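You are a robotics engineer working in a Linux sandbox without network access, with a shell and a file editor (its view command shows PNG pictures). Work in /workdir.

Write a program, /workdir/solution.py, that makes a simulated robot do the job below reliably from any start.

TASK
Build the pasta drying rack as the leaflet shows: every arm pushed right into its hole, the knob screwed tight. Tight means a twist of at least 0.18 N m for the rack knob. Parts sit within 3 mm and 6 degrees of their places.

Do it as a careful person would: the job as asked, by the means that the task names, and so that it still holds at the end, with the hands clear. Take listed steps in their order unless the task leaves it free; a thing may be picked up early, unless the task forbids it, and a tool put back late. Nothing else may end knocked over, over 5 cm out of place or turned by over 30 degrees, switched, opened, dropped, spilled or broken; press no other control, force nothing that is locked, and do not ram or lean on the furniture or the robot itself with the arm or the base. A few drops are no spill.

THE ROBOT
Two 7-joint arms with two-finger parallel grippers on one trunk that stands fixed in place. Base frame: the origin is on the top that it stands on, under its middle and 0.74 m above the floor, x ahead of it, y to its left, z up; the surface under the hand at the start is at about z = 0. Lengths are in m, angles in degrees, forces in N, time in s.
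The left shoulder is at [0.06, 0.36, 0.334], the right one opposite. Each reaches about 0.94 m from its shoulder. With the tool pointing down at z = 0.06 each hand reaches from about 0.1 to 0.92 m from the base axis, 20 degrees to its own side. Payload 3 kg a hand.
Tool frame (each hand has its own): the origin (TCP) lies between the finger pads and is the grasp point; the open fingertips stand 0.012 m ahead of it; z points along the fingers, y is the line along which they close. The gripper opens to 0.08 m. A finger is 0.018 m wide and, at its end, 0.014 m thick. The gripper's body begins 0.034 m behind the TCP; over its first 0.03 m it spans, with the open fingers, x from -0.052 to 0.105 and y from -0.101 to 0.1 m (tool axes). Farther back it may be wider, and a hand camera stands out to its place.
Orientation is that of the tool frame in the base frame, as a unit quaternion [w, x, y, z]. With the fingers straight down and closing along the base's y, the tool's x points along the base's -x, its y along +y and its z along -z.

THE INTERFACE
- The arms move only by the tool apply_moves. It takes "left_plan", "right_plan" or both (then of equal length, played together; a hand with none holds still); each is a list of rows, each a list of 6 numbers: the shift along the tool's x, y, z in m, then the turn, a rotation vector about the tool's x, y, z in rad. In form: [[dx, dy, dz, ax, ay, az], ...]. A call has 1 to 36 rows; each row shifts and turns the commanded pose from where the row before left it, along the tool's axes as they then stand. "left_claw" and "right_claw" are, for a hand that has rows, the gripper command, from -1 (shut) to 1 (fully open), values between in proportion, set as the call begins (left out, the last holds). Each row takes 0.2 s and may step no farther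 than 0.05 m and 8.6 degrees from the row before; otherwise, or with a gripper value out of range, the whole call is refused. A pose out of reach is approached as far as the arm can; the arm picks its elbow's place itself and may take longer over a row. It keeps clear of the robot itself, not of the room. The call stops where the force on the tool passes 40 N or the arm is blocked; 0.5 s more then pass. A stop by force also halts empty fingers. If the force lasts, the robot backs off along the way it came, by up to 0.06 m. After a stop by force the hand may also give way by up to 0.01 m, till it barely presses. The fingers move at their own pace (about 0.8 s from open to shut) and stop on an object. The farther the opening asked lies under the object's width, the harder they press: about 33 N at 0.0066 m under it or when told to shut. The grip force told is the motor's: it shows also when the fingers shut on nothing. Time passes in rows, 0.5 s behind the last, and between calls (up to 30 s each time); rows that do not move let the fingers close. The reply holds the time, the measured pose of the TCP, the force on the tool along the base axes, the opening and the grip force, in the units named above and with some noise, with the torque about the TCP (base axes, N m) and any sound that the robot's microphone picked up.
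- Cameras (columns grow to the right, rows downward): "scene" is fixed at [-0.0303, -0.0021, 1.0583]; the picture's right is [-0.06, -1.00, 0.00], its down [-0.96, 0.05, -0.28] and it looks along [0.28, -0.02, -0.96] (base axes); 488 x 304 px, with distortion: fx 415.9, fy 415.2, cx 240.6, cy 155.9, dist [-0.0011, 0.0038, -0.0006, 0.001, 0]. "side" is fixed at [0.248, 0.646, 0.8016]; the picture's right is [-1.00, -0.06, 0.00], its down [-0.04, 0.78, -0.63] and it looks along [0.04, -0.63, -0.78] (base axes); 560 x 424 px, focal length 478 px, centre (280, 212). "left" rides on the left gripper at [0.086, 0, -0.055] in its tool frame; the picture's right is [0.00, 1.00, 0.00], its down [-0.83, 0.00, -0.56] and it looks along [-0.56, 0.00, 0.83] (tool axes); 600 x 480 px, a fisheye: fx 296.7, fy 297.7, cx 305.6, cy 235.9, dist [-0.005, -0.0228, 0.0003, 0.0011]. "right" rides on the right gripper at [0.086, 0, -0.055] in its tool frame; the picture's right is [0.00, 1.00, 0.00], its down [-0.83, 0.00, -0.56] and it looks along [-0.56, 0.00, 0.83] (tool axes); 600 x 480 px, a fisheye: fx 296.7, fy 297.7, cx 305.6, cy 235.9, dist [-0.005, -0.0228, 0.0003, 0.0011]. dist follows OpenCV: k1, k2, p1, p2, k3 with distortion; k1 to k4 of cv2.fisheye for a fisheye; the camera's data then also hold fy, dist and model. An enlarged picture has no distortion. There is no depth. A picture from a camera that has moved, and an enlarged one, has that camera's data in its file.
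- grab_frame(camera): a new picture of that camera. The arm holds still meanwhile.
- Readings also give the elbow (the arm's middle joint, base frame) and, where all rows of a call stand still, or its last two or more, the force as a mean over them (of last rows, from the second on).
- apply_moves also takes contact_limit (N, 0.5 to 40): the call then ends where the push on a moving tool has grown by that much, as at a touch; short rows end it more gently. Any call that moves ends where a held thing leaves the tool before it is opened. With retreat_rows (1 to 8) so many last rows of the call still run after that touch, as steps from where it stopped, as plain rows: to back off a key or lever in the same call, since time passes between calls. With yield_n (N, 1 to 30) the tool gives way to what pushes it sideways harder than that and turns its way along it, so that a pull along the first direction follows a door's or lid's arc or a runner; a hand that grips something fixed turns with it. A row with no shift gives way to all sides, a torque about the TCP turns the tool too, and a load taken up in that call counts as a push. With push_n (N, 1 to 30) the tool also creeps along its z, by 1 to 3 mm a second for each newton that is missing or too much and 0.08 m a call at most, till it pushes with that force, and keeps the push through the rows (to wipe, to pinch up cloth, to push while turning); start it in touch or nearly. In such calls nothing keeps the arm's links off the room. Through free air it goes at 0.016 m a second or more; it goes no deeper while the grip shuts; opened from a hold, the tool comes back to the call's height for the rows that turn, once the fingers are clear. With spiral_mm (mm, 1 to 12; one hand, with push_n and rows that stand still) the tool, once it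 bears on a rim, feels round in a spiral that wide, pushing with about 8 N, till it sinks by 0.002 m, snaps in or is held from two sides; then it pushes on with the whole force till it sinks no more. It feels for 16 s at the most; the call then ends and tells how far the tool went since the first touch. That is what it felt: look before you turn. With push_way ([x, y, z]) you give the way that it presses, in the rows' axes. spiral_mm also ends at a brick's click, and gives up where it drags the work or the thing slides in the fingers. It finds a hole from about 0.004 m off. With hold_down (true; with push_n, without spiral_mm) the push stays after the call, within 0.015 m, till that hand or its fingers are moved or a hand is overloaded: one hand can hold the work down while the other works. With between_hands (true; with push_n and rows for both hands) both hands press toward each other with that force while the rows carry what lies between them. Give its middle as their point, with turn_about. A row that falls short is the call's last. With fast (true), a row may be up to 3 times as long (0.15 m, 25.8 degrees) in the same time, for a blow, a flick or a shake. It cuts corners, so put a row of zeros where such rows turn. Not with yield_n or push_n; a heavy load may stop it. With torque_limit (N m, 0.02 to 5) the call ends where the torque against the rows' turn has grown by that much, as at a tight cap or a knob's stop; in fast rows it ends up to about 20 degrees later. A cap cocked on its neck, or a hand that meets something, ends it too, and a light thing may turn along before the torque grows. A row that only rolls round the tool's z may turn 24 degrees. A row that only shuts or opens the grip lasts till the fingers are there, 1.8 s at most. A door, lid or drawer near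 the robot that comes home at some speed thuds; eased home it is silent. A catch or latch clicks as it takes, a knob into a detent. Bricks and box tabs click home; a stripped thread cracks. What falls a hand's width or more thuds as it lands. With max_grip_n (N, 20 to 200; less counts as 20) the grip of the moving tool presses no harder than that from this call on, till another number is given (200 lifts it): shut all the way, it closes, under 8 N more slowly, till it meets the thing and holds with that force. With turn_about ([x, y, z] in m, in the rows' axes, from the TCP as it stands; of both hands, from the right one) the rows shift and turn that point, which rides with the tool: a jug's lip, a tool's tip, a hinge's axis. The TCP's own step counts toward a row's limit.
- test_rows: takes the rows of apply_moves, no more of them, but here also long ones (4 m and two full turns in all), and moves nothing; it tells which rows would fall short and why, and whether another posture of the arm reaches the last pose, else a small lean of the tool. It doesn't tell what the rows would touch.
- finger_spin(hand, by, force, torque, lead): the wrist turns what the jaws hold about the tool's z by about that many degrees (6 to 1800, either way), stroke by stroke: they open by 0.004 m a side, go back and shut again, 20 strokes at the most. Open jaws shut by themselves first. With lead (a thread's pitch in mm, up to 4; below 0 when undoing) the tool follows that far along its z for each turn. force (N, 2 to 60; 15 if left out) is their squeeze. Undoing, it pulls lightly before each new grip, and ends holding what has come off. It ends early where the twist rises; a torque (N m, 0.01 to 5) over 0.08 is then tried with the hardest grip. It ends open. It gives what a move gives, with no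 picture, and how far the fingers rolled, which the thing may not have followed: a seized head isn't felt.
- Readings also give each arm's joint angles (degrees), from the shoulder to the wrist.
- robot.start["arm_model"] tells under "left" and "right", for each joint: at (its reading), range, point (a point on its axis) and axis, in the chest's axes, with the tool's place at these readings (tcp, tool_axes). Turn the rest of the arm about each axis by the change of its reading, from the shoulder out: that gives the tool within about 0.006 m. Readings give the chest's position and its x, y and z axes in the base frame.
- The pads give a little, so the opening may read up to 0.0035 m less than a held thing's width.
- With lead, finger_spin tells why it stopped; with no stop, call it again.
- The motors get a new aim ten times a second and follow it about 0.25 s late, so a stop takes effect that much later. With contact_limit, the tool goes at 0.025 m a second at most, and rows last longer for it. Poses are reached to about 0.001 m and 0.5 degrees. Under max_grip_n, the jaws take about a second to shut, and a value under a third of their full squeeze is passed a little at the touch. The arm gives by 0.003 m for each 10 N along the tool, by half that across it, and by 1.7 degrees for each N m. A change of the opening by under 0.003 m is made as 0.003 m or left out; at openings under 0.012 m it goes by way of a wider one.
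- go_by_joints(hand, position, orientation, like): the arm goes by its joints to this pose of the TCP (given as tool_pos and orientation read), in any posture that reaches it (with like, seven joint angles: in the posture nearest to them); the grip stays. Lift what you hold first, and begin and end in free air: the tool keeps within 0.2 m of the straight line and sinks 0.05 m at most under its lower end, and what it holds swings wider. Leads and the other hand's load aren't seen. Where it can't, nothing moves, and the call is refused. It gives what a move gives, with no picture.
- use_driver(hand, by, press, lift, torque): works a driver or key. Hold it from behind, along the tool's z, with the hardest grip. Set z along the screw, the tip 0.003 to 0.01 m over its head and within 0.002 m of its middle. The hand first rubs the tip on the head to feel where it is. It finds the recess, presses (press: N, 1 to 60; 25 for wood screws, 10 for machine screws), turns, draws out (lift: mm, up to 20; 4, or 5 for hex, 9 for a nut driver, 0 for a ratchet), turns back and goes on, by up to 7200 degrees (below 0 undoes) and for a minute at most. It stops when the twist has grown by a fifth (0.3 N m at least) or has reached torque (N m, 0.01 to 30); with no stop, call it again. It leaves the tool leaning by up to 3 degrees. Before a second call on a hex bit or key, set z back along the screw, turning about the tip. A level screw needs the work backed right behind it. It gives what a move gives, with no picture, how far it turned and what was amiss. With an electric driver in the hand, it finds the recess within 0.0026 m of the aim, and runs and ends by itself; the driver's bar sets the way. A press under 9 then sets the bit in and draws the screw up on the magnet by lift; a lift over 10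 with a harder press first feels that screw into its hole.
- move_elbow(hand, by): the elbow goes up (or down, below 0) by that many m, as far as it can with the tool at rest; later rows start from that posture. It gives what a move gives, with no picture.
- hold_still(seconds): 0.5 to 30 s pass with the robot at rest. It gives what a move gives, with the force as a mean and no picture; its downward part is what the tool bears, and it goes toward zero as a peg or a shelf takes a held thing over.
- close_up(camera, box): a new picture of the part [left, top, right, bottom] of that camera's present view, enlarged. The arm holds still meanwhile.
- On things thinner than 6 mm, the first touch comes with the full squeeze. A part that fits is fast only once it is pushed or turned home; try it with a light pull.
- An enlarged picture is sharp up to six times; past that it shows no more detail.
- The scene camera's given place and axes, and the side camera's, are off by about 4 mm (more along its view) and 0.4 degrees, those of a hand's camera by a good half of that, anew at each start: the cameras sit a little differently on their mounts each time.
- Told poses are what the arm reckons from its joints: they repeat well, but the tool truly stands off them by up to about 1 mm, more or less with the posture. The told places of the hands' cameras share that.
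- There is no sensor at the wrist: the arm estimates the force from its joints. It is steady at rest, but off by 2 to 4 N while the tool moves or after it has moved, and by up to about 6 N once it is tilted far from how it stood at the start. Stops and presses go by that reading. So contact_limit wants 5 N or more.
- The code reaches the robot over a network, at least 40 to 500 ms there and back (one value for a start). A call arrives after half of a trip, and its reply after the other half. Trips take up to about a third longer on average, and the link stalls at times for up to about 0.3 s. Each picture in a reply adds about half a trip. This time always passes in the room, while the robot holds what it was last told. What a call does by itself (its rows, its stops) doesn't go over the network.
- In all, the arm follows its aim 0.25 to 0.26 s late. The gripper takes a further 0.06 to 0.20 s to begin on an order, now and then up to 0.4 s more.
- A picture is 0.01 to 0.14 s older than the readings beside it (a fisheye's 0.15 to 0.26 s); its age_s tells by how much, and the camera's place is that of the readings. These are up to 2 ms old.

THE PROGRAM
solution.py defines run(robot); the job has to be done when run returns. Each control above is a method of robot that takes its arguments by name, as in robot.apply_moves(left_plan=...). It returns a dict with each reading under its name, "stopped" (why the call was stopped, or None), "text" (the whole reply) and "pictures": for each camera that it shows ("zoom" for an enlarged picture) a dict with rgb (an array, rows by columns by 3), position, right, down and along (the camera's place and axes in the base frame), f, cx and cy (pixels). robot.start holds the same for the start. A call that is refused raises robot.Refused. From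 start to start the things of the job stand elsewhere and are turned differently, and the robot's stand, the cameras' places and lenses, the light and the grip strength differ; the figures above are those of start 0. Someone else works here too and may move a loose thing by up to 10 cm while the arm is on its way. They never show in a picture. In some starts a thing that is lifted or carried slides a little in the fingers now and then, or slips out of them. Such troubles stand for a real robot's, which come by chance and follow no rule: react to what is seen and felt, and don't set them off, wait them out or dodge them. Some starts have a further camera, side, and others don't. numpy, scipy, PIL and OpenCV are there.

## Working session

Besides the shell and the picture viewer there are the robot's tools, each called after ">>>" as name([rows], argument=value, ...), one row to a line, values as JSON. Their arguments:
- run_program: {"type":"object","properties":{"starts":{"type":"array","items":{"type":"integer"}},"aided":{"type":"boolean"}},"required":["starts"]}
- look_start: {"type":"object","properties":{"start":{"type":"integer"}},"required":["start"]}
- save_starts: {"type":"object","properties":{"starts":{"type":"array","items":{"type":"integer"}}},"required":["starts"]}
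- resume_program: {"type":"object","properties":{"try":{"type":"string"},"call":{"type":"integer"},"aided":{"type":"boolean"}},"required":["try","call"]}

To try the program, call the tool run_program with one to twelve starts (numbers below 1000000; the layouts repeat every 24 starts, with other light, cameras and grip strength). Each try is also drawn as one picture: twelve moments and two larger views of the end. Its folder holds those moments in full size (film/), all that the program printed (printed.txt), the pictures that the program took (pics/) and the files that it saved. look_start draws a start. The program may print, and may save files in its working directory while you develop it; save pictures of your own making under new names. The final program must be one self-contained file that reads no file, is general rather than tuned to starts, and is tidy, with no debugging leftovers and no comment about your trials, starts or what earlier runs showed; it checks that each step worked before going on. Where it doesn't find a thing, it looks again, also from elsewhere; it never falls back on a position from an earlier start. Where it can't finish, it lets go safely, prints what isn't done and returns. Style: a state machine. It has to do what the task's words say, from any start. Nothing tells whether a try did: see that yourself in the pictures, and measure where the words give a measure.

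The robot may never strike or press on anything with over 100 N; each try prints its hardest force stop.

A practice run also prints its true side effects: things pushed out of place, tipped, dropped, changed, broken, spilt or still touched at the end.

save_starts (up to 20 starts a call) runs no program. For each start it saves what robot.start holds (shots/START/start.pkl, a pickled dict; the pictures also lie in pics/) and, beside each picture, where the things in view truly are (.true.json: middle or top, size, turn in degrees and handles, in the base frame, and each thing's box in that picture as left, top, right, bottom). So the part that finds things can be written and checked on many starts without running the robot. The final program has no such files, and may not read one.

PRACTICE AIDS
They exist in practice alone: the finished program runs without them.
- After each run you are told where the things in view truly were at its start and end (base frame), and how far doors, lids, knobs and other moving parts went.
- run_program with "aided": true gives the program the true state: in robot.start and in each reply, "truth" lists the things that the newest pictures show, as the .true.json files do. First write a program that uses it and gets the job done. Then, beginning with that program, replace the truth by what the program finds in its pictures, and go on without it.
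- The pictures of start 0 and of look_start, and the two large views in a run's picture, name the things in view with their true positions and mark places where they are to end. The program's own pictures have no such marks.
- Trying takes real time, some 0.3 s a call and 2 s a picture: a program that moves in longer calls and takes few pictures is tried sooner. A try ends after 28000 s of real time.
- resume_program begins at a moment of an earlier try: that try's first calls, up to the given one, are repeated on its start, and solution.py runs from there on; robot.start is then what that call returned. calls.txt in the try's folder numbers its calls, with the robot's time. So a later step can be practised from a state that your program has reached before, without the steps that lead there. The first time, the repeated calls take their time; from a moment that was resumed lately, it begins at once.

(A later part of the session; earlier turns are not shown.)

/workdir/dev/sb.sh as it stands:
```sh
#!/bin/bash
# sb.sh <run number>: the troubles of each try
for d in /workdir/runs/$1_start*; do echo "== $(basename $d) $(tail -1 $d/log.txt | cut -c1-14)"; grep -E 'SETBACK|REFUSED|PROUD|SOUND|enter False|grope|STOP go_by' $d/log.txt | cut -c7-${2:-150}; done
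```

>>> run_program(starts=[96,97,98,100,101,102,103,104,110,111,119,123])

```text
start 96: the program ran to its end; ended at 1326 s after 730 calls; force stops 0; side effects: none; picture: runs/059_start96/film.png
truly, at the start (base frame, m): pasta rack stand middle [0.226, -0.043, 0.141], turned 176.0 degrees; green rack hub middle [0.029, 0.1, 0.013], turned -106.0 degrees; rack arm middle [0.34, 0.34, 0.024], turned 0.0 degrees; rack arm middle [0.334, -0.232, 0.024], turned 1.0 degrees; rack arm middle [0.34, 0.3, 0.024], turned 0.0 degrees; rack arm middle [0.334, -0.272, 0.024], turned 1.0 degrees; rack spacer middle [0.215, -0.2, 0.019], turned -124.0 degrees; white rack hub middle [0.198, 0.33, 0.021], turned -60.0 degrees; rack arm middle [0.34, 0.26, 0.024], turned 0.0 degrees; rack arm middle [0.335, -0.312, 0.024], turned 1.0 degrees; rack arm middle [0.34, 0.22, 0.024], turned 0.0 degrees; rack arm middle [0.335, -0.352, 0.024], turned 1.0 degrees; rack spacer middle [0.303, -0.169, 0.011], turned 6.0 degrees; red rack hub middle [0.198, 0.24, 0.021], turned -30.0 degrees; rack arm middle [0.34, 0.18, 0.024], turned 0.0 degrees; rack arm middle [0.336, -0.392, 0.024], turned 1.0 degrees
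truly, at the end (base frame, m): pasta rack stand middle [0.226, -0.043, 0.141], turned 176.0 degrees; green rack hub middle [0.226, -0.042, 0.163], turned 176.0 degrees; rack arm middle [0.297, -0.092, 0.256], turned -35.0 degrees; rack arm middle [0.221, -0.129, 0.16], turned -93.0 degrees; rack arm middle [0.153, 0.006, 0.256], turned -34.0 degrees; rack arm middle [0.139, -0.036, 0.16], turned 176.0 degrees; rack spacer middle [0.226, -0.042, 0.235], turned -79.0 degrees; white rack hub middle [0.225, -0.042, 0.211], turned 26.0 degrees; rack arm middle [0.303, -0.004, 0.208], turned -154.0 degrees; rack arm middle [0.147, -0.08, 0.208], turned -154.0 degrees; rack arm middle [0.187, 0.036, 0.208], turned 116.0 degrees; rack arm middle [0.264, -0.12, 0.208], turned -64.0 degrees; rack spacer middle [0.225, -0.042, 0.187], turned 3.0 degrees; red rack hub middle [0.226, -0.043, 0.259], turned -34.0 degrees; rack arm middle [0.313, -0.047, 0.16], turned 177.0 degrees; rack arm middle [0.176, -0.115, 0.256], turned 56.0 degrees
The rack is built.

start 97: the program ran to its end; ended at 1397 s after 762 calls; force stops 0; side effects: none; picture: runs/059_start97/film.png
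truly, at the start (base frame, m): pasta rack stand middle [0.29, 0.015, 0.141], turned -90.0 degrees; green rack hub middle [0.162, 0.157, 0.013], turned -41.0 degrees; rack arm middle [0.39, 0.39, 0.024], turned 0.0 degrees; rack arm middle [0.39, -0.175, 0.024], turned 0.0 degrees; rack arm middle [0.39, 0.35, 0.024], turned 0.0 degrees; rack arm middle [0.39, -0.215, 0.024], turned 0.0 degrees; rack spacer middle [0.396, -0.11, 0.011], turned -122.0 degrees; white rack hub middle [0.067, 0.207, 0.013], turned -83.0 degrees; rack arm middle [0.39, 0.31, 0.024], turned 0.0 degrees; rack arm middle [0.39, -0.255, 0.024], turned 0.0 degrees; rack arm middle [0.39, 0.27, 0.024], turned 0.0 degrees; rack arm middle [0.39, -0.295, 0.024], turned 0.0 degrees; rack spacer middle [0.314, -0.129, 0.016], turned -91.0 degrees; red rack hub middle [0.213, 0.354, 0.021], turned 72.0 degrees; rack arm middle [0.39, 0.23, 0.024], turned 0.0 degrees; rack arm middle [0.39, -0.335, 0.024], turned 0.0 degrees
truly, at the end (base frame, m): pasta rack stand middle [0.29, 0.015, 0.141], turned -90.0 degrees; green rack hub middle [0.29, 0.015, 0.163], turned -90.0 degrees; rack arm middle [0.214, 0.059, 0.256], turned -30.0 degrees; rack arm middle [0.291, 0.102, 0.159], turned 89.0 degrees; rack arm middle [0.246, -0.06, 0.256], turned 60.0 degrees; rack arm middle [0.377, 0.015, 0.16], turned 179.0 degrees; rack spacer middle [0.29, 0.015, 0.187], turned -121.0 degrees; white rack hub middle [0.29, 0.015, 0.211], turned -60.0 degrees; rack arm middle [0.334, -0.06, 0.208], turned 120.0 degrees; rack arm middle [0.215, -0.029, 0.208], turned 30.0 degrees; rack arm middle [0.246, 0.091, 0.208], turned 120.0 degrees; rack arm middle [0.365, 0.059, 0.208], turned -150.0 degrees; rack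 spacer middle [0.29, 0.015, 0.235], turned 90.0 degrees; red rack hub middle [0.29, 0.016, 0.259], turned -120.0 degrees; rack arm middle [0.203, 0.016, 0.16], turned 0.0 degrees; rack arm middle [0.334, 0.091, 0.256], turned 60.0 degrees
The rack is built.

start 98: the program ran to its end; ended at 1192 s after 648 calls; force stops 0; side effects: none; picture: runs/059_start98/film.png
truly, at the start (base frame, m): pasta rack stand middle [0.342, -0.159, 0.141], turned -168.0 degrees; green rack hub middle [0.199, 0.028, 0.02], turned 75.0 degrees; rack arm middle [0.39, 0.24, 0.024], turned 0.0 degrees; rack arm middle [0.371, -0.321, 0.024], turned 5.0 degrees; rack arm middle [0.39, 0.2, 0.024], turned 0.0 degrees; rack arm middle [0.375, -0.361, 0.024], turned 5.0 degrees; rack spacer middle [0.236, -0.383, 0.019], turned 145.0 degrees; white rack hub middle [0.241, 0.242, 0.021], turned 91.0 degrees; rack arm middle [0.39, 0.16, 0.024], turned 0.0 degrees; rack arm middle [0.379, -0.401, 0.024], turned 5.0 degrees; rack arm middle [0.39, 0.12, 0.024], turned 0.0 degrees; rack arm middle [0.382, -0.441, 0.024], turned 5.0 degrees; rack spacer middle [0.266, -0.457, 0.019], turned 149.0 degrees; red rack hub middle [0.054, 0.179, 0.013], turned 120.0 degrees; rack arm middle [0.39, 0.08, 0.024], turned 0.0 degrees; rack arm middle [0.386, -0.481, 0.024], turned 5.0 degrees
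truly, at the end (base frame, m): pasta rack stand middle [0.368, -0.156, 0.141], turned -168.0 degrees; green rack hub middle [0.368, -0.156, 0.163], turned 12.0 degrees; rack arm middle [0.396, -0.074, 0.256], turned -109.0 degrees; rack arm middle [0.283, -0.173, 0.159], turned -169.0 degrees; rack arm middle [0.451, -0.185, 0.256], turned -19.0 degrees; rack arm middle [0.453, -0.138, 0.159], turned 12.0 degrees; rack spacer middle [0.369, -0.156, 0.187], turned 156.0 degrees; white rack hub middle [0.369, -0.156, 0.211], turned 42.0 degrees; rack arm middle [0.304, -0.214, 0.208], turned 42.0 degrees; rack arm middle [0.386, -0.241, 0.16], turned 102.0 degrees; rack arm middle [0.434, -0.099, 0.208], turned 41.0 degrees; rack arm middle [0.311, -0.091, 0.208], turned 131.0 degrees; rack spacer middle [0.369, -0.156, 0.235], turned -169.0 degrees; red rack hub middle [0.368, -0.157, 0.259], turned 162.0 degrees; rack arm middle [0.427, -0.221, 0.208], turned 132.0 degrees; rack arm middle [0.341, -0.239, 0.256], turned 72.0 degrees
The rack is built.

start 100: the program ran to its end; ended at 1290 s after 712 calls; force stops 0; side effects: none; picture: runs/059_start100/film.png
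truly, at the start (base frame, m): pasta rack stand middle [0.294, -0.133, 0.141], turned -167.0 degrees; green rack hub middle [0.225, 0.026, 0.021], turned 159.0 degrees; rack arm middle [0.39, 0.24, 0.024], turned 0.0 degrees; rack arm middle [0.39, -0.325, 0.024], turned 0.0 degrees; rack arm middle [0.39, 0.2, 0.024], turned 0.0 degrees; rack arm middle [0.39, -0.365, 0.024], turned 0.0 degrees; rack spacer middle [0.348, -0.283, 0.017], turned -74.0 degrees; white rack hub middle [0.084, 0.212, 0.013], turned 151.0 degrees; rack arm middle [0.39, 0.16, 0.024], turned 0.0 degrees; rack arm middle [0.39, -0.405, 0.024], turned 0.0 degrees; rack arm middle [0.39, 0.12, 0.024], turned 0.0 degrees; rack arm middle [0.39, -0.445, 0.024], turned 0.0 degrees; rack spacer middle [0.284, -0.269, 0.011], turned -2.0 degrees; red rack hub middle [0.106, 0.108, 0.013], turned -64.0 degrees; rack arm middle [0.39, 0.08, 0.024], turned 0.0 degrees; rack arm middle [0.39, -0.485, 0.024], turned 0.0 degrees
truly, at the end (base frame, m): pasta rack stand middle [0.352, -0.133, 0.141], turned -166.0 degrees; green rack hub middle [0.352, -0.133, 0.163], turned 104.0 degrees; rack arm middle [0.269, -0.11, 0.256], turned 164.0 degrees; rack arm middle [0.373, -0.217, 0.159], turned 104.0 degrees; rack arm middle [0.289, -0.192, 0.208], turned -137.0 degrees; rack arm middle [0.437, -0.113, 0.159], turned -167.0 degrees; rack spacer middle [0.352, -0.133, 0.187], turned 13.0 degrees; white rack hub middle [0.352, -0.133, 0.211], turned -137.0 degrees; rack arm middle [0.416, -0.073, 0.208], turned 43.0 degrees; rack arm middle [0.328, -0.217, 0.256], turned 74.0 degrees; rack arm middle [0.412, -0.196, 0.208], turned -47.0 degrees; rack arm middle [0.294, -0.069, 0.208], turned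 -47.0 degrees; rack spacer middle [0.353, -0.133, 0.235], turned 26.0 degrees; red rack hub middle [0.352, -0.133, 0.259], turned -107.0 degrees; rack arm middle [0.332, -0.048, 0.16], turned 103.0 degrees; rack arm middle [0.435, -0.159, 0.256], turned 163.0 degrees
The rack is built.

start 101: the program ran to its end; ended at 1298 s after 685 calls; force stops 0; side effects: none; picture: runs/059_start101/film.png
truly, at the start (base frame, m): pasta rack stand middle [0.334, -0.051, 0.141], turned -120.0 degrees; green rack hub middle [0.057, 0.129, 0.013], turned -69.0 degrees; rack arm middle [0.39, 0.34, 0.024], turned 0.0 degrees; rack arm middle [0.368, -0.223, 0.024], turned 3.0 degrees; rack arm middle [0.39, 0.3, 0.024], turned 0.0 degrees; rack arm middle [0.37, -0.263, 0.024], turned 3.0 degrees; rack spacer middle [0.216, -0.231, 0.019], turned 72.0 degrees; white rack hub middle [0.248, 0.33, 0.021], turned -60.0 degrees; rack arm middle [0.39, 0.26, 0.024], turned 0.0 degrees; rack arm middle [0.373, -0.303, 0.024], turned 3.0 degrees; rack arm middle [0.39, 0.22, 0.024], turned 0.0 degrees; rack arm middle [0.375, -0.343, 0.024], turned 3.0 degrees; rack spacer middle [0.262, -0.35, 0.019], turned 154.0 degrees; red rack hub middle [0.245, 0.203, 0.021], turned 88.0 degrees; rack arm middle [0.39, 0.18, 0.024], turned 0.0 degrees; rack arm middle [0.378, -0.383, 0.024], turned 3.0 degrees
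truly, at the end (base frame, m): pasta rack stand middle [0.334, -0.051, 0.141], turned -120.0 degrees; green rack hub middle [0.334, -0.051, 0.163], turned -30.0 degrees; rack arm middle [0.291, 0.024, 0.256], turned 120.0 degrees; rack arm middle [0.41, -0.093, 0.16], turned -29.0 degrees; rack arm middle [0.26, -0.095, 0.256], turned -149.0 degrees; rack arm middle [0.291, -0.126, 0.16], turned -120.0 degrees; rack spacer middle [0.335, -0.051, 0.235], turned 44.0 degrees; white rack hub middle [0.334, -0.051, 0.211], turned -89.0 degrees; rack arm middle [0.247, -0.053, 0.208], turned 1.0 degrees; rack arm middle [0.333, 0.036, 0.208], turned 90.0 degrees; rack arm middle [0.335, -0.138, 0.208], turned 90.0 degrees; rack arm middle [0.38, -0.126, 0.256], turned 121.0 degrees; rack spacer middle [0.335, -0.051, 0.187], turned 136.0 degrees; red rack hub middle [0.335, -0.051, 0.259], turned 30.0 degrees; rack arm middle [0.377, 0.025, 0.16], turned -120.0 degrees; rack arm middle [0.421, -0.049, 0.208], turned -179.0 degrees
The rack is built.

start 102: the program ran to its end; ended at 1154 s after 664 calls; force stops 0; side effects: none; picture: runs/059_start102/film.png
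truly, at the start (base frame, m): pasta rack stand middle [0.348, -0.131, 0.141], turned -156.0 degrees; green rack hub middle [0.197, 0.039, 0.02], turned -170.0 degrees; rack arm middle [0.391, 0.238, 0.024], turned -1.0 degrees; rack arm middle [0.381, -0.34, 0.024], turned 5.0 degrees; rack arm middle [0.39, 0.198, 0.024], turned -1.0 degrees; rack arm middle [0.384, -0.38, 0.024], turned 5.0 degrees; rack spacer middle [0.317, -0.302, 0.017], turned -162.0 degrees; white rack hub middle [0.151, 0.221, 0.013], turned -77.0 degrees; rack arm middle [0.39, 0.158, 0.024], turned -1.0 degrees; rack arm middle [0.387, -0.419, 0.024], turned 5.0 degrees; rack arm middle [0.389, 0.118, 0.024], turned -1.0 degrees; rack arm middle [0.391, -0.459, 0.024], turned 5.0 degrees; rack spacer middle [0.215, -0.308, 0.016], turned -174.0 degrees; red rack hub middle [0.252, 0.246, 0.021], turned -18.0 degrees; rack arm middle [0.389, 0.078, 0.024], turned -1.0 degrees; rack arm middle [0.394, -0.499, 0.024], turned 5.0 degrees
truly, at the end (base frame, m): pasta rack stand middle [0.348, -0.131, 0.141], turned -156.0 degrees; green rack hub middle [0.348, -0.131, 0.163], turned 114.0 degrees; rack arm middle [0.262, -0.123, 0.256], turned -6.0 degrees; rack arm middle [0.382, -0.21, 0.16], turned 114.0 degrees; rack arm middle [0.297, -0.201, 0.208], turned 54.0 degrees; rack arm middle [0.427, -0.096, 0.16], turned -157.0 degrees; rack spacer middle [0.349, -0.131, 0.235], turned -119.0 degrees; white rack hub middle [0.348, -0.131, 0.211], turned -36.0 degrees; rack arm middle [0.279, -0.078, 0.208], turned -38.0 degrees; rack arm middle [0.4, -0.061, 0.208], turned 54.0 degrees; rack arm middle [0.419, -0.182, 0.208], turned -36.0 degrees; rack arm middle [0.339, -0.218,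 0.256], turned 84.0 degrees; rack spacer middle [0.348, -0.131, 0.187], turned -153.0 degrees; red rack hub middle [0.348, -0.131, 0.259], turned -96.0 degrees; rack arm middle [0.313, -0.051, 0.16], turned 114.0 degrees; rack arm middle [0.435, -0.141, 0.256], turned 174.0 degrees
The rack is built.

start 103: the program ran to its end; ended at 1226 s after 705 calls; force stops 1, the hardest at 43 N; side effects: none; picture: runs/059_start103/film.png
truly, at the start (base frame, m): pasta rack stand middle [0.243, -0.109, 0.141], turned 178.0 degrees; green rack hub middle [0.252, 0.058, 0.021], turned -93.0 degrees; rack arm middle [0.404, 0.24, 0.024], turned -3.0 degrees; rack arm middle [0.369, -0.33, 0.024], turned -1.0 degrees; rack arm middle [0.402, 0.2, 0.024], turned -3.0 degrees; rack arm middle [0.368, -0.37, 0.024], turned -1.0 degrees; rack spacer middle [0.404, -0.289, 0.017], turned -80.0 degrees; white rack hub middle [0.24, 0.19, 0.021], turned 115.0 degrees; rack arm middle [0.4, 0.16, 0.024], turned -3.0 degrees; rack arm middle [0.367, -0.41, 0.024], turned -1.0 degrees; rack arm middle [0.398, 0.12, 0.024], turned -3.0 degrees; rack arm middle [0.366, -0.45, 0.024], turned -1.0 degrees; rack spacer middle [0.288, -0.262, 0.011], turned 152.0 degrees; red rack hub middle [0.113, 0.053, 0.013], turned 112.0 degrees; rack arm middle [0.396, 0.08, 0.024], turned -3.0 degrees; rack arm middle [0.365, -0.49, 0.024], turned -1.0 degrees
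truly, at the end (base frame, m): pasta rack stand middle [0.346, -0.117, 0.141], turned -167.0 degrees; green rack hub middle [0.346, -0.117, 0.163], turned -167.0 degrees; rack arm middle [0.429, -0.145, 0.256], turned -18.0 degrees; rack arm middle [0.326, -0.033, 0.16], turned 103.0 degrees; rack arm middle [0.282, -0.175, 0.208], turned 42.0 degrees; rack arm middle [0.405, -0.181, 0.208], turned -47.0 degrees; rack spacer middle [0.347, -0.118, 0.235], turned 90.0 degrees; white rack hub middle [0.346, -0.117, 0.211], turned 43.0 degrees; rack arm middle [0.412, -0.06, 0.208], turned 41.0 degrees; rack arm middle [0.288, -0.052, 0.208], turned 132.0 degrees; rack arm middle [0.43, -0.099, 0.16], turned -168.0 degrees; rack arm middle [0.32, -0.201, 0.256], turned 72.0 degrees; rack spacer middle [0.347, -0.117, 0.187], turned 164.0 degrees; red rack hub middle [0.346, -0.118, 0.259], turned 73.0 degrees; rack arm middle [0.363, -0.202, 0.16], turned 102.0 degrees; rack arm middle [0.263, -0.092, 0.256], turned -17.0 degrees
The rack is built.

start 104: the program ran to its end; ended at 1549 s after 711 calls; force stops 0; side effects: none; picture: runs/059_start104/film.png
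truly, at the start (base frame, m): pasta rack stand middle [0.267, -0.135, 0.141], turned -113.0 degrees; green rack hub middle [0.149, 0.058, 0.02], turned 0.0 degrees; rack arm middle [0.34, 0.24, 0.024], turned 0.0 degrees; rack arm middle [0.331, -0.33, 0.024], turned 2.0 degrees; rack arm middle [0.34, 0.2, 0.024], turned 0.0 degrees; rack arm middle [0.333, -0.37, 0.024], turned 2.0 degrees; rack spacer middle [0.189, -0.434, 0.019], turned -121.0 degrees; white rack hub middle [0.198, 0.23, 0.021], turned -60.0 degrees; rack arm middle [0.34, 0.16, 0.024], turned 0.0 degrees; rack arm middle [0.334, -0.41, 0.024], turned 2.0 degrees; rack arm middle [0.34, 0.12, 0.024], turned 0.0 degrees; rack arm middle [0.336, -0.45, 0.024], turned 2.0 degrees; rack spacer middle [0.252, -0.291, 0.017], turned 8.0 degrees; red rack hub middle [0.198, 0.14, 0.021], turned -30.0 degrees; rack arm middle [0.34, 0.08, 0.024], turned 0.0 degrees; rack arm middle [0.337, -0.49, 0.024], turned 2.0 degrees
truly, at the end (base frame, m): pasta rack stand middle [0.284, -0.114, 0.141], turned -114.0 degrees; green rack hub middle [0.284, -0.113, 0.163], turned -24.0 degrees; rack arm middle [0.198, -0.123, 0.208], turned 6.0 degrees; rack arm middle [0.251, -0.193, 0.16], turned 67.0 degrees; rack arm middle [0.295, -0.2, 0.208], turned -83.0 degrees; rack arm middle [0.205, -0.079, 0.16], turned 156.0 degrees; rack spacer middle [0.284, -0.113, 0.235], turned -114.0 degrees; white rack hub middle [0.284, -0.113, 0.211], turned 6.0 degrees; rack arm middle [0.371, -0.104, 0.208], turned -174.0 degrees; rack arm middle [0.276, -0.027, 0.208], turned -84.0 degrees; rack arm middle [0.232, -0.045, 0.256], turned -53.0 degrees; rack arm middle [0.215, -0.167, 0.256], turned 37.0 degrees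; rack spacer middle [0.284, -0.114, 0.187], turned 51.0 degrees; red rack hub middle [0.284, -0.114, 0.259], turned -53.0 degrees; rack arm middle [0.32, -0.034, 0.16], turned 65.0 degrees; rack arm middle [0.335, -0.185, 0.256], turned 126.0 degrees
The rack is built.

start 110: the program ran to its end; ended at 1295 s after 685 calls; force stops 1, the hardest at 40 N; side effects: none; picture: runs/059_start110/film.png
truly, at the start (base frame, m): pasta rack stand middle [0.246, -0.269, 0.141], turned -80.0 degrees; green rack hub middle [0.124, -0.077, 0.013], turned -40.0 degrees; rack arm middle [0.39, 0.14, 0.024], turned 0.0 degrees; rack arm middle [0.399, -0.427, 0.024], turned -2.0 degrees; rack arm middle [0.39, 0.1, 0.024], turned 0.0 degrees; rack arm middle [0.398, -0.467, 0.024], turned -2.0 degrees; rack spacer middle [0.276, -0.515, 0.019], turned 179.0 degrees; white rack hub middle [0.248, 0.13, 0.021], turned -60.0 degrees; rack arm middle [0.39, 0.06, 0.024], turned 0.0 degrees; rack arm middle [0.396, -0.507, 0.024], turned -2.0 degrees; rack arm middle [0.39, 0.02, 0.024], turned 0.0 degrees; rack arm middle [0.395, -0.547, 0.024], turned -2.0 degrees; rack spacer middle [0.228, -0.516, 0.019], turned 26.0 degrees; red rack hub middle [0.113, 0.105, 0.013], turned -137.0 degrees; rack arm middle [0.39, -0.02, 0.024], turned 0.0 degrees; rack arm middle [0.393, -0.587, 0.024], turned -2.0 degrees
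truly, at the end (base frame, m): pasta rack stand middle [0.385, -0.211, 0.141], turned -81.0 degrees; green rack hub middle [0.385, -0.211, 0.163], turned 9.0 degrees; rack arm middle [0.318, -0.266, 0.208], turned 39.0 degrees; rack arm middle [0.416, -0.13, 0.256], turned 70.0 degrees; rack arm middle [0.331, -0.143, 0.208], turned 129.0 degrees; rack arm middle [0.441, -0.278, 0.208], turned -50.0 degrees; rack spacer middle [0.385, -0.211, 0.187], turned -97.0 degrees; white rack hub middle [0.386, -0.211, 0.211], turned -51.0 degrees; rack arm middle [0.471, -0.197, 0.16], turned -171.0 degrees; rack arm middle [0.453, -0.155, 0.208], turned 39.0 degrees; rack arm middle [0.371, -0.126, 0.16], turned -81.0 degrees; rack arm middle [0.355, -0.292, 0.256], turned 69.0 degrees; rack spacer middle [0.386, -0.211, 0.235], turned 81.0 degrees; red rack hub middle [0.386, -0.211, 0.259], turned 159.0 degrees; rack arm middle [0.399, -0.297, 0.16], turned 100.0 degrees; rack arm middle [0.467, -0.242, 0.256], turned 160.0 degrees
The rack is built.

start 111: the program ran to its end; ended at 1389 s after 783 calls; force stops 0; side effects: none; picture: runs/059_start111/film.png
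truly, at the start (base frame, m): pasta rack stand middle [0.253, -0.129, 0.141], turned 162.0 degrees; green rack hub middle [0.155, 0.036, 0.013], turned 7.0 degrees; rack arm middle [0.39, 0.24, 0.024], turned 0.0 degrees; rack arm middle [0.381, -0.339, 0.024], turned -4.0 degrees; rack arm middle [0.39, 0.2, 0.024], turned 0.0 degrees; rack arm middle [0.378, -0.378, 0.024], turned -4.0 degrees; rack spacer middle [0.265, -0.371, 0.019], turned 12.0 degrees; white rack hub middle [0.087, 0.184, 0.013], turned 114.0 degrees; rack arm middle [0.39, 0.16, 0.024], turned 0.0 degrees; rack arm middle [0.376, -0.418, 0.024], turned -4.0 degrees; rack arm middle [0.39, 0.12, 0.024], turned 0.0 degrees; rack arm middle [0.373, -0.458, 0.024], turned -4.0 degrees; rack spacer middle [0.247, -0.313, 0.019], turned 127.0 degrees; red rack hub middle [0.251, 0.078, 0.021], turned -5.0 degrees; rack arm middle [0.39, 0.08, 0.024], turned 0.0 degrees; rack arm middle [0.371, -0.498, 0.024], turned -4.0 degrees
truly, at the end (base frame, m): pasta rack stand middle [0.271, -0.108, 0.141], turned 162.0 degrees; green rack hub middle [0.272, -0.109, 0.163], turned -108.0 degrees; rack arm middle [0.329, -0.173, 0.256], turned 131.0 degrees; rack arm middle [0.189, -0.082, 0.16], turned -18.0 degrees; rack arm middle [0.289, -0.193, 0.208], turned -78.0 degrees; rack arm middle [0.356, -0.09, 0.208], turned -168.0 degrees; rack spacer middle [0.271, -0.108, 0.235], turned -4.0 degrees; white rack hub middle [0.271, -0.108, 0.211], turned -168.0 degrees; rack arm middle [0.186, -0.127, 0.208], turned 12.0 degrees; rack arm middle [0.253, -0.023, 0.208], turned -78.0 degrees; rack arm middle [0.245, -0.192, 0.16], turned 72.0 degrees; rack arm middle [0.207, -0.166, 0.256], turned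 42.0 degrees; rack spacer middle [0.271, -0.108, 0.187], turned 122.0 degrees; red rack hub middle [0.272, -0.108, 0.259], turned 42.0 degrees; rack arm middle [0.298, -0.026, 0.16], turned 72.0 degrees; rack arm middle [0.337, -0.051, 0.256], turned 41.0 degrees
The rack is built.

start 119: the program ran to its end; ended at 1315 s after 694 calls; force stops 0; side effects: none; picture: runs/059_start119/film.png
truly, at the start (base frame, m): pasta rack stand middle [0.235, -0.163, 0.141], turned 172.0 degrees; green rack hub middle [0.208, 0.003, 0.02], turned -12.0 degrees; rack arm middle [0.39, 0.24, 0.024], turned 0.0 degrees; rack arm middle [0.391, -0.328, 0.024], turned -1.0 degrees; rack arm middle [0.39, 0.2, 0.024], turned 0.0 degrees; rack arm middle [0.391, -0.368, 0.024], turned -1.0 degrees; rack spacer middle [0.277, -0.302, 0.019], turned 96.0 degrees; white rack hub middle [0.172, 0.203, 0.013], turned 157.0 degrees; rack arm middle [0.39, 0.16, 0.024], turned 0.0 degrees; rack arm middle [0.391, -0.408, 0.024], turned -1.0 degrees; rack arm middle [0.39, 0.12, 0.024], turned 0.0 degrees; rack arm middle [0.39, -0.448, 0.024], turned -1.0 degrees; rack spacer middle [0.249, -0.401, 0.019], turned 30.0 degrees; red rack hub middle [0.12, 0.096, 0.013], turned -143.0 degrees; rack arm middle [0.39, 0.08, 0.024], turned 0.0 degrees; rack arm middle [0.39, -0.488, 0.024], turned -1.0 degrees
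truly, at the end (base frame, m): pasta rack stand middle [0.304, -0.091, 0.141], turned 173.0 degrees; green rack hub middle [0.304, -0.091, 0.163], turned -7.0 degrees; rack arm middle [0.27, -0.011, 0.208], turned -67.0 degrees; rack arm middle [0.315, -0.005, 0.159], turned -97.0 degrees; rack arm middle [0.337, -0.171, 0.208], turned 113.0 degrees; rack arm middle [0.358, -0.023, 0.256], turned -128.0 degrees; rack spacer middle [0.304, -0.09, 0.187], turned 84.0 degrees; white rack hub middle [0.304, -0.091, 0.211], turned -157.0 degrees; rack arm middle [0.224, -0.125, 0.208], turned 23.0 degrees; rack arm middle [0.374, -0.144, 0.256], turned 142.0 degrees; rack arm middle [0.218, -0.079, 0.16], turned 172.0 degrees; rack arm middle [0.384, -0.057, 0.208], turned -158.0 degrees; rack spacer middle [0.304, -0.09, 0.235], turned 98.0 degrees; red rack hub middle [0.305, -0.091, 0.259], turned 143.0 degrees; rack arm middle [0.293, -0.177, 0.16], turned 83.0 degrees; rack arm middle [0.252, -0.16, 0.256], turned 53.0 degrees
The rack is built.

start 123: the program ran to its end; ended at 1409 s after 673 calls; force stops 0; side effects: none; picture: runs/059_start123/film.png
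truly, at the start (base frame, m): pasta rack stand middle [0.349, 0.072, 0.141], turned 91.0 degrees; green rack hub middle [0.251, 0.297, 0.021], turned 8.0 degrees; rack arm middle [0.39, 0.44, 0.024], turned 0.0 degrees; rack arm middle [0.39, -0.125, 0.024], turned 0.0 degrees; rack arm middle [0.39, 0.4, 0.024], turned 0.0 degrees; rack arm middle [0.39, -0.165, 0.024], turned 0.0 degrees; rack spacer middle [0.429, -0.076, 0.015], turned 62.0 degrees; white rack hub middle [0.192, 0.404, 0.019], turned -143.0 degrees; rack arm middle [0.39, 0.36, 0.024], turned 0.0 degrees; rack arm middle [0.39, -0.205, 0.024], turned 0.0 degrees; rack arm middle [0.39, 0.32, 0.024], turned 0.0 degrees; rack arm middle [0.39, -0.245, 0.024], turned 0.0 degrees; rack spacer middle [0.243, -0.163, 0.019], turned 146.0 degrees; red rack hub middle [0.055, 0.214, 0.013], turned 158.0 degrees; rack arm middle [0.39, 0.28, 0.024], turned 0.0 degrees; rack arm middle [0.39, -0.285, 0.024], turned 0.0 degrees
truly, at the end (base frame, m): pasta rack stand middle [0.349, 0.072, 0.141], turned 91.0 degrees; green rack hub middle [0.348, 0.072, 0.163], turned 1.0 degrees; rack arm middle [0.425, 0.032, 0.256], turned 152.0 degrees; rack arm middle [0.346, 0.159, 0.159], turned 92.0 degrees; rack arm middle [0.391, 0.149, 0.256], turned -119.0 degrees; rack arm middle [0.261, 0.071, 0.159], turned -179.0 degrees; rack spacer middle [0.349, 0.072, 0.187], turned 78.0 degrees; white rack hub middle [0.348, 0.073, 0.211], turned 121.0 degrees; rack arm middle [0.274, 0.027, 0.208], turned 32.0 degrees; rack arm middle [0.303, 0.147, 0.208], turned 121.0 degrees; rack arm middle [0.422, 0.118, 0.208], turned 32.0 degrees; rack arm middle [0.394, -0.001, 0.208], turned 122.0 degrees; rack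 spacer middle [0.348, 0.072, 0.235], turned 166.0 degrees; red rack hub middle [0.349, 0.073, 0.259], turned 61.0 degrees; rack arm middle [0.435, 0.073, 0.16], turned 1.0 degrees; rack arm middle [0.273, 0.115, 0.256], turned 151.0 degrees
The rack is built.
```

```bash
cd /workdir && dev/sb.sh 059 150 | grep -v 'grope True\|REFUSED go_by'; grep -h "open side\|trapped.*\['" runs/059_start*/log.txt | cut -c1-120
```

```text
== 059_start100  1650 1290.1 c
== 059_start101  1556 1297.5 c
== 059_start102  1434 1154.4 c
== 059_start103  1538 1226.0 c
 179.8 c95 SETBACK move_stand stopped in row 5 (left hand): the force on the tool passed its limit at 43 N (the readings are from after the stop
== 059_start104  1702 1548.5 c
== 059_start110  1585 1294.4 c
 757.7 c446 STOP go_by_joints stopped (right hand): the force on the tool passed its limit at 40 N (the readings are from after the stop); t
 760.5 c446 SETBACK pick stopped (right hand): the force on the tool passed its limit at 40 N (the readings are from after the stop); the comman
== 059_start111  1666 1389.3 c
 717.3 c433   enter False F [-1.2, 6.7, 0.6]
 725.0 c438   enter False F [-1.9, 6.1, 0.0]
 733.8 c444   enter False F [-2.7, 7.1, 1.2]
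 742.5 c450   enter False F [-0.9, 5.5, -0.8]
 751.3 c456   enter False F [-1.7, 7.0, 2.0]
 760.0 c462   enter False F [-2.2, 6.9, 1.1]
 761.8 c463 SETBACK insert the arm doesn't find its hole
 776.6 c474   enter False F [-1.5, 6.0, 0.6]
 785.2 c480   enter False F [-1.3, 7.3, 0.0]
 793.9 c486   enter False F [-1.2, 6.4, 1.0]
 802.5 c492   enter False F [-1.9, 6.9, 2.9]
 811.1 c498   enter False F [-1.3, 6.8, 1.4]
== 059_start119  1596 1314.4 c
 494.5 c286 SETBACK pick the fingers missed the white hub
1054.0 c619 SETBACK pick the knob is not where it was
== 059_start123  1653 1408.8 c
== 059_start96  1565 1326.2 c
== 059_start97  1715 1396.5 c
 785.0 c475 STOP go_by_joints stopped (left hand): the held thing left the tool
 785.0 c475 SOUND heard: thud
 786.9 c475 SETBACK thread the spacer slipped out
== 059_start98  1484 1191.8 c
 849.7 c520   arm (4, 3) True PROUD
 1291 1219.9 c619   open side None
 1130  942.1 c565   open side None
```

```bash
cd /workdir && ls runs | tail -30 && grep -n -B14 -A12 'limit at 4' runs/059_start110/log.txt | cut -c1-260
```

```text
051_start76
053_start76
054_start76
055_start76
056_start76
057_start80
058_start81
058_start82
058_start83
058_start84
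058_start85
058_start88
058_start89
058_start90
058_start91
058_start92
058_start93
058_start94
059_start100
059_start101
059_start102
059_start103
059_start104
059_start110
059_start111
059_start119
059_start123
059_start96
059_start97
059_start98
254-  880  719.6 c421 REFUSED go_by_joints it found no way there; nothing moved
255-  888  733.8 c428   at right 0.34 [247.5, -533.0, 98.3] dq 1.0
256-  890  733.8 c429   fit lying q0.70 s1.00 p[227.3, -515.2, 20.7] d[-1.0, 0.2, 3.8] [-0.6, -0.6, -0.0] yaw0.0 
257-  892  738.6 c431   feel left 0.1 F [-2.1, 2.2, -2.2] off [-0.1, -0.9, -0.1]
258-  893  739.9 c432   shut 0.0285
259-  897  742.1 c434   fit grip q0.70 s0.92 p[245.9, -533.0, 90.9] d[-0.1, -0.8, 0.5] [0.0, 0.1, 0.0] yaw0.0 
260-  897  742.1 c434 PICK -> THREAD 
261-  901  746.5 c436   at right 0.96 [416.1, -206.9, 352.8] dq 1.0
262-  903  746.5 c438   fit stand q0.81 s0.58 p[385.5, -211.0, -0.3] d[-0.1, 0.4, 0.0] [-0.1, -0.0, 0.0] yaw9.4 
263-  905  746.5 c439   fit grip q0.67 s0.89 p[416.5, -206.4, 340.8] d[-0.7, 0.4, 0.1] [-0.1, -0.0, -0.0] yaw54.3 
264-  911  754.0 c441   feel left 0.1 F [0.1, -0.1, -1.0] off [-0.2, -0.1, -0.2]
265-  915  757.7 c445   fit on_post q0.68 s0.91 p[385.8, -210.8, 236.3] d[0.4, -0.1, 1.7] [0.1, -0.6, -0.0] yaw9.4 
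266-  915  757.7 c445 THREAD -> CHOOSE 
267-  916  757.7 c445 CHOOSE -> PICK red hub [111.5, 106.8, 12.3] right THREAD None score 0.80 q[30.0, 21.0, 48.0, 142.0, -33.0, 28.0, -164.0]
268:  918  757.7 c446 STOP go_by_joints stopped (right hand): the force on the tool passed its limit at 40 N (the readings are from after the stop); t
269:  918  760.5 c446 SETBACK pick stopped (right hand): the force on the tool passed its limit at 40 N (the readings are from after the stop); the commanded pose is now the measured one
270-  918  760.5 c446 RECOVER -> CHOOSE 
271-  918  760.5 c446 CHOOSE -> INSPECT 
272-  921  765.5 c449   at right 0.97 [385.6, -211.0, 360.4] dq 0.0
273-  924  765.5 c451   fit stand q0.79 s0.47 p[385.5, -210.8, -0.2] d[0.1, -0.1, 0.1] [-0.0, 0.0, -0.0] yaw9.4 
274-  926  765.5 c452   fit on_post q0.14 s1.00 p[386.3, -211.1, 262.6] d[0.5, -0.4, 3.9] [-0.1, -0.8, -0.0] yaw9.4 
275-  927  765.5 c453   fit on_post q0.11 s1.00 p[385.2, -212.5, 281.1] d[-0.7, -1.6, -0.8] [1.0, 0.1, -0.0] yaw9.4 
276-  932  775.3 c456   at right 0.89 [461.9, -176.2, 360.0] dq 1.0
277-  933  775.3 c457   fit hub q0.82 s0.69 p[384.8, -209.9, 211.2] d[-0.7, 1.0, 0.4] [-0.1, 0.1, -0.4] yaw9.0 
278-  935  775.3 c458   fit arm q0.85 s0.80 p[396.0, -209.0, 162.7] d[-0.1, 1.0, -0.8] [-0.2, -0.8, 0.0] yaw9.4 
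279-  935  775.3 c458   arm (0, 0) True 
280-  936  775.3 c459   fit arm q0.94 s0.80 p[393.8, -201.9, 210.6] d[-0.1, -0.4, -0.0] [-0.2, -0.8, 0.0] yaw39.4 
281-  936  775.3 c459   arm (2, 0) True 
```

```bash
cd /workdir && wc -l src/*.py && cat src/05_const.py src/50_body.py
```

```text
    11 src/00_head.py
    16 src/05_const.py
   103 src/10_geom.py
   127 src/20_arm.py
   135 src/30_space.py
   109 src/40_camera.py
   124 src/42_shape.py
   134 src/44_fit.py
   125 src/46_kit.py
   181 src/48_find.py
   114 src/50_body.py
   243 src/52_plan.py
    64 src/54_bench.py
   237 src/60_worker.py
   143 src/65_gauge.py
   185 src/70_choose.py
   390 src/90_job.py
  2441 total
# Sizes of the kit's parts, in m.
BASE_RADIUS, BASE_HEIGHT, SEAT_HEIGHT = 0.0849, 0.021, 0.15
POST_SIDE, POST_BEVEL, POST_TOP, STUD_TOP, STUD_PITCH = 0.01, 0.0004, 0.2692, 0.281, 0.00125
HUB_RADIUS, HUB_HEIGHT, HUB_SQUARE, HOLE_RIM, HOLE_DEPTH = 0.029, 0.026, 0.0106, 0.0069, 0.018
SPACER_RADIUS, SPACER_HEIGHT, SPACER_BORE = 0.015, 0.022, 0.0075
DOWEL_RADIUS, DOWEL_LENGTH, DROOP = 0.006, 0.15, np.radians(2)
KNOB_RADIUS, KNOB_HEIGHT = 0.017, 0.034
LEAFLET_SIZE, LEAFLET_LEAN = np.array([0, 0.423, 0.306]), np.radians(61)

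SAFE_HEIGHT = 0.36  # of the tool, over all that stands on the table
LEAST_GAP = 0.004  # between the robot and what it passes
UPRIGHT = 0.6  # the greatest tilt, in rad, of a part that still stands on its foot
TOPPLE = 0.4  # the greatest angle, in rad, through which a part may be left to settle when it is put down
MOST_PLAY = 0.003  # by which an arm may stand out of its seat
KNOB_TORQUE = 0.27  # N m: tight with a margin
PATIENCE = 8  # setbacks at one step before the job is given up
# ---------------------------------------------------------------- the robot


class Setback(Exception):
    """A step did not work; the state machine looks again, near the clue if there is one, and retries."""

    def __init__(self, why, clue=None):
        super().__init__(why)
        self.clue = clue


class Mishap(Setback):
    """A setback in which a part may have fallen or the rack may have been knocked."""


class StandLost(Mishap):
    """The stand has to be found anew."""


class Body:
    """The robot's controls in terms of poses."""

    def __init__(self, robot):
        self.robot, self.reading = robot, robot.start
        chest = Pose(robot.start["chest position"], np.array(robot.start["chest axes"]).T)
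        self.arms = {hand: ArmModel(robot.start["arm_model"][hand], chest) for hand in HANDS}
        self.lens = {name: Picture(data) for name, data in robot.start["pictures"].items()}
        self.mount = {hand: self.pose(hand).inverse() * self.lens[hand].told for hand in HANDS}
        self.correction = {name: Pose() for name in self.lens}

    def pose(self, hand):
        w, x, y, z = self.reading[hand + "_orientation"]
        return Pose(self.reading[hand + "_tool_pos"], Rotation.from_quat([x, y, z, w]).as_matrix())

    def joints(self, hand):
        return np.radians(self.reading[hand + "_joint angles"])

    def opening(self, hand):
        return self.reading[hand + "_width"]

    def force(self, hand):
        return np.array(self.reading[hand + "_force"])

    def swing(self, hand, q, pose):
        """Goes by the joints to a pose, in the posture nearest to q."""
        x, y, z, w = Rotation.from_matrix(pose.R).as_quat()
        self.reading = self.robot.go_by_joints(hand=hand, position=pose.p.tolist(), like=np.degrees(q).tolist(),
                                               orientation=[float(v) for v in (w, x, y, z)])
        return self.reading["stopped"]

    def glide(self, hand, goal, pace=0.035, opening=None, settle=0, **options):
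        """Goes straight to a pose, at most pace in a row, and tells why it was stopped, if it was."""
        here = self.pose(hand)
        distance, angle = here.gap(goal)
        count = int(max(distance / pace, angle / 0.13)) + 1
        poses = [here.toward(goal, k / count) for k in range(count + 1)]
        steps = [a.inverse() * b for a, b in zip(poses, poses[1:])]
        rows = [[*step.p.tolist(), *rotvec(step.R).tolist()] for step in steps] + [[0.0] * 6] * settle
        if opening is not None:
            options[hand + "_claw"] = opening / 0.04 - 1
        for first in range(0, len(rows), 36):
            self.reading = self.robot.apply_moves(**{hand + "_plan": rows[first:first + 36]}, **options)
            if self.reading["stopped"]:
                break
        return self.reading["stopped"]

    def nudge(self, hand, offsets):
        """Passes small offsets from where the tool is told to be, so that a push that it has is kept."""
        steps = np.diff([np.zeros(3), *offsets], axis=0) @ self.pose(hand).R
        self.reading = self.robot.apply_moves(**{hand + "_plan": [[*step.tolist(), 0, 0, 0] for step in steps]})
        return self.reading["stopped"]

    def jaws(self, hand, opening):
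        """Sets the opening, with the arm at rest."""
        self.reading = self.robot.apply_moves(**{hand + "_plan": [[0.0] * 6], hand + "_claw": opening / 0.04 - 1})

    def spin(self, hand, degrees):
        """Screws on what is between the fingers, and tells why it stopped early, if it did."""
        self.reading = self.robot.finger_spin(hand=hand, by=degrees, force=20, torque=KNOB_TORQUE,
                                              lead=1000 * STUD_PITCH)
        return self.reading["stopped"]

    def camera(self, name, tool=None):
        """A camera's frame; for a hand's camera, with the tool as it stands or at the given pose."""
        told = (tool or self.pose(name)) * self.mount[name] if name in HANDS else self.lens[name].told
        return told * self.correction[name]

    def look(self, name, points=None):
        """A picture from a camera, enlarged round the points if any are given."""
        lens = self.lens[name]
        if points is None and name in HANDS:
            reply = self.robot.grab_frame(camera=name)
            return Picture(reply["pictures"][name], self.correction[name], self.solids(name))
        low, high = np.zeros(2), lens.size
        if points is not None:
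            pixels = lens.project(points, self.camera(name))
            half = np.clip(np.ptp(pixels, axis=0).max() / 2, 50, lens.size.min() / 2)
            middle = np.clip((pixels.min(0) + pixels.max(0)) / 2, half, lens.size - half)
            low, high = middle - half, middle + half
        reply = self.robot.close_up(camera=name, box=[int(v) for v in (*low, *high)])
        return Picture(reply["pictures"]["zoom"], self.correction[name], self.solids(name))

    def solids(self, camera=None):
        """The robot's own parts, as they may block the view of this camera."""
        balls, boxes = [], []
        for hand in HANDS:
            tool, arm = self.pose(hand), self.arms[hand]
            centres, radii = arm.spheres(self.joints(hand), finger_spheres(self.opening(hand)))
            keep = np.ones(len(radii), bool)
            if hand == camera:
                keep[len(arm.link):len(arm.link) + len(arm.hand)] = False
                boxes.append((tool * Pose((0, 0, -0.07)), np.array([0.0235, 0.102, 0.0335])))
            balls += [(c, c, r) for c, r in zip(centres[0, keep], radii[keep])]
        return Obstacles(rods=balls, boxes=boxes)
```

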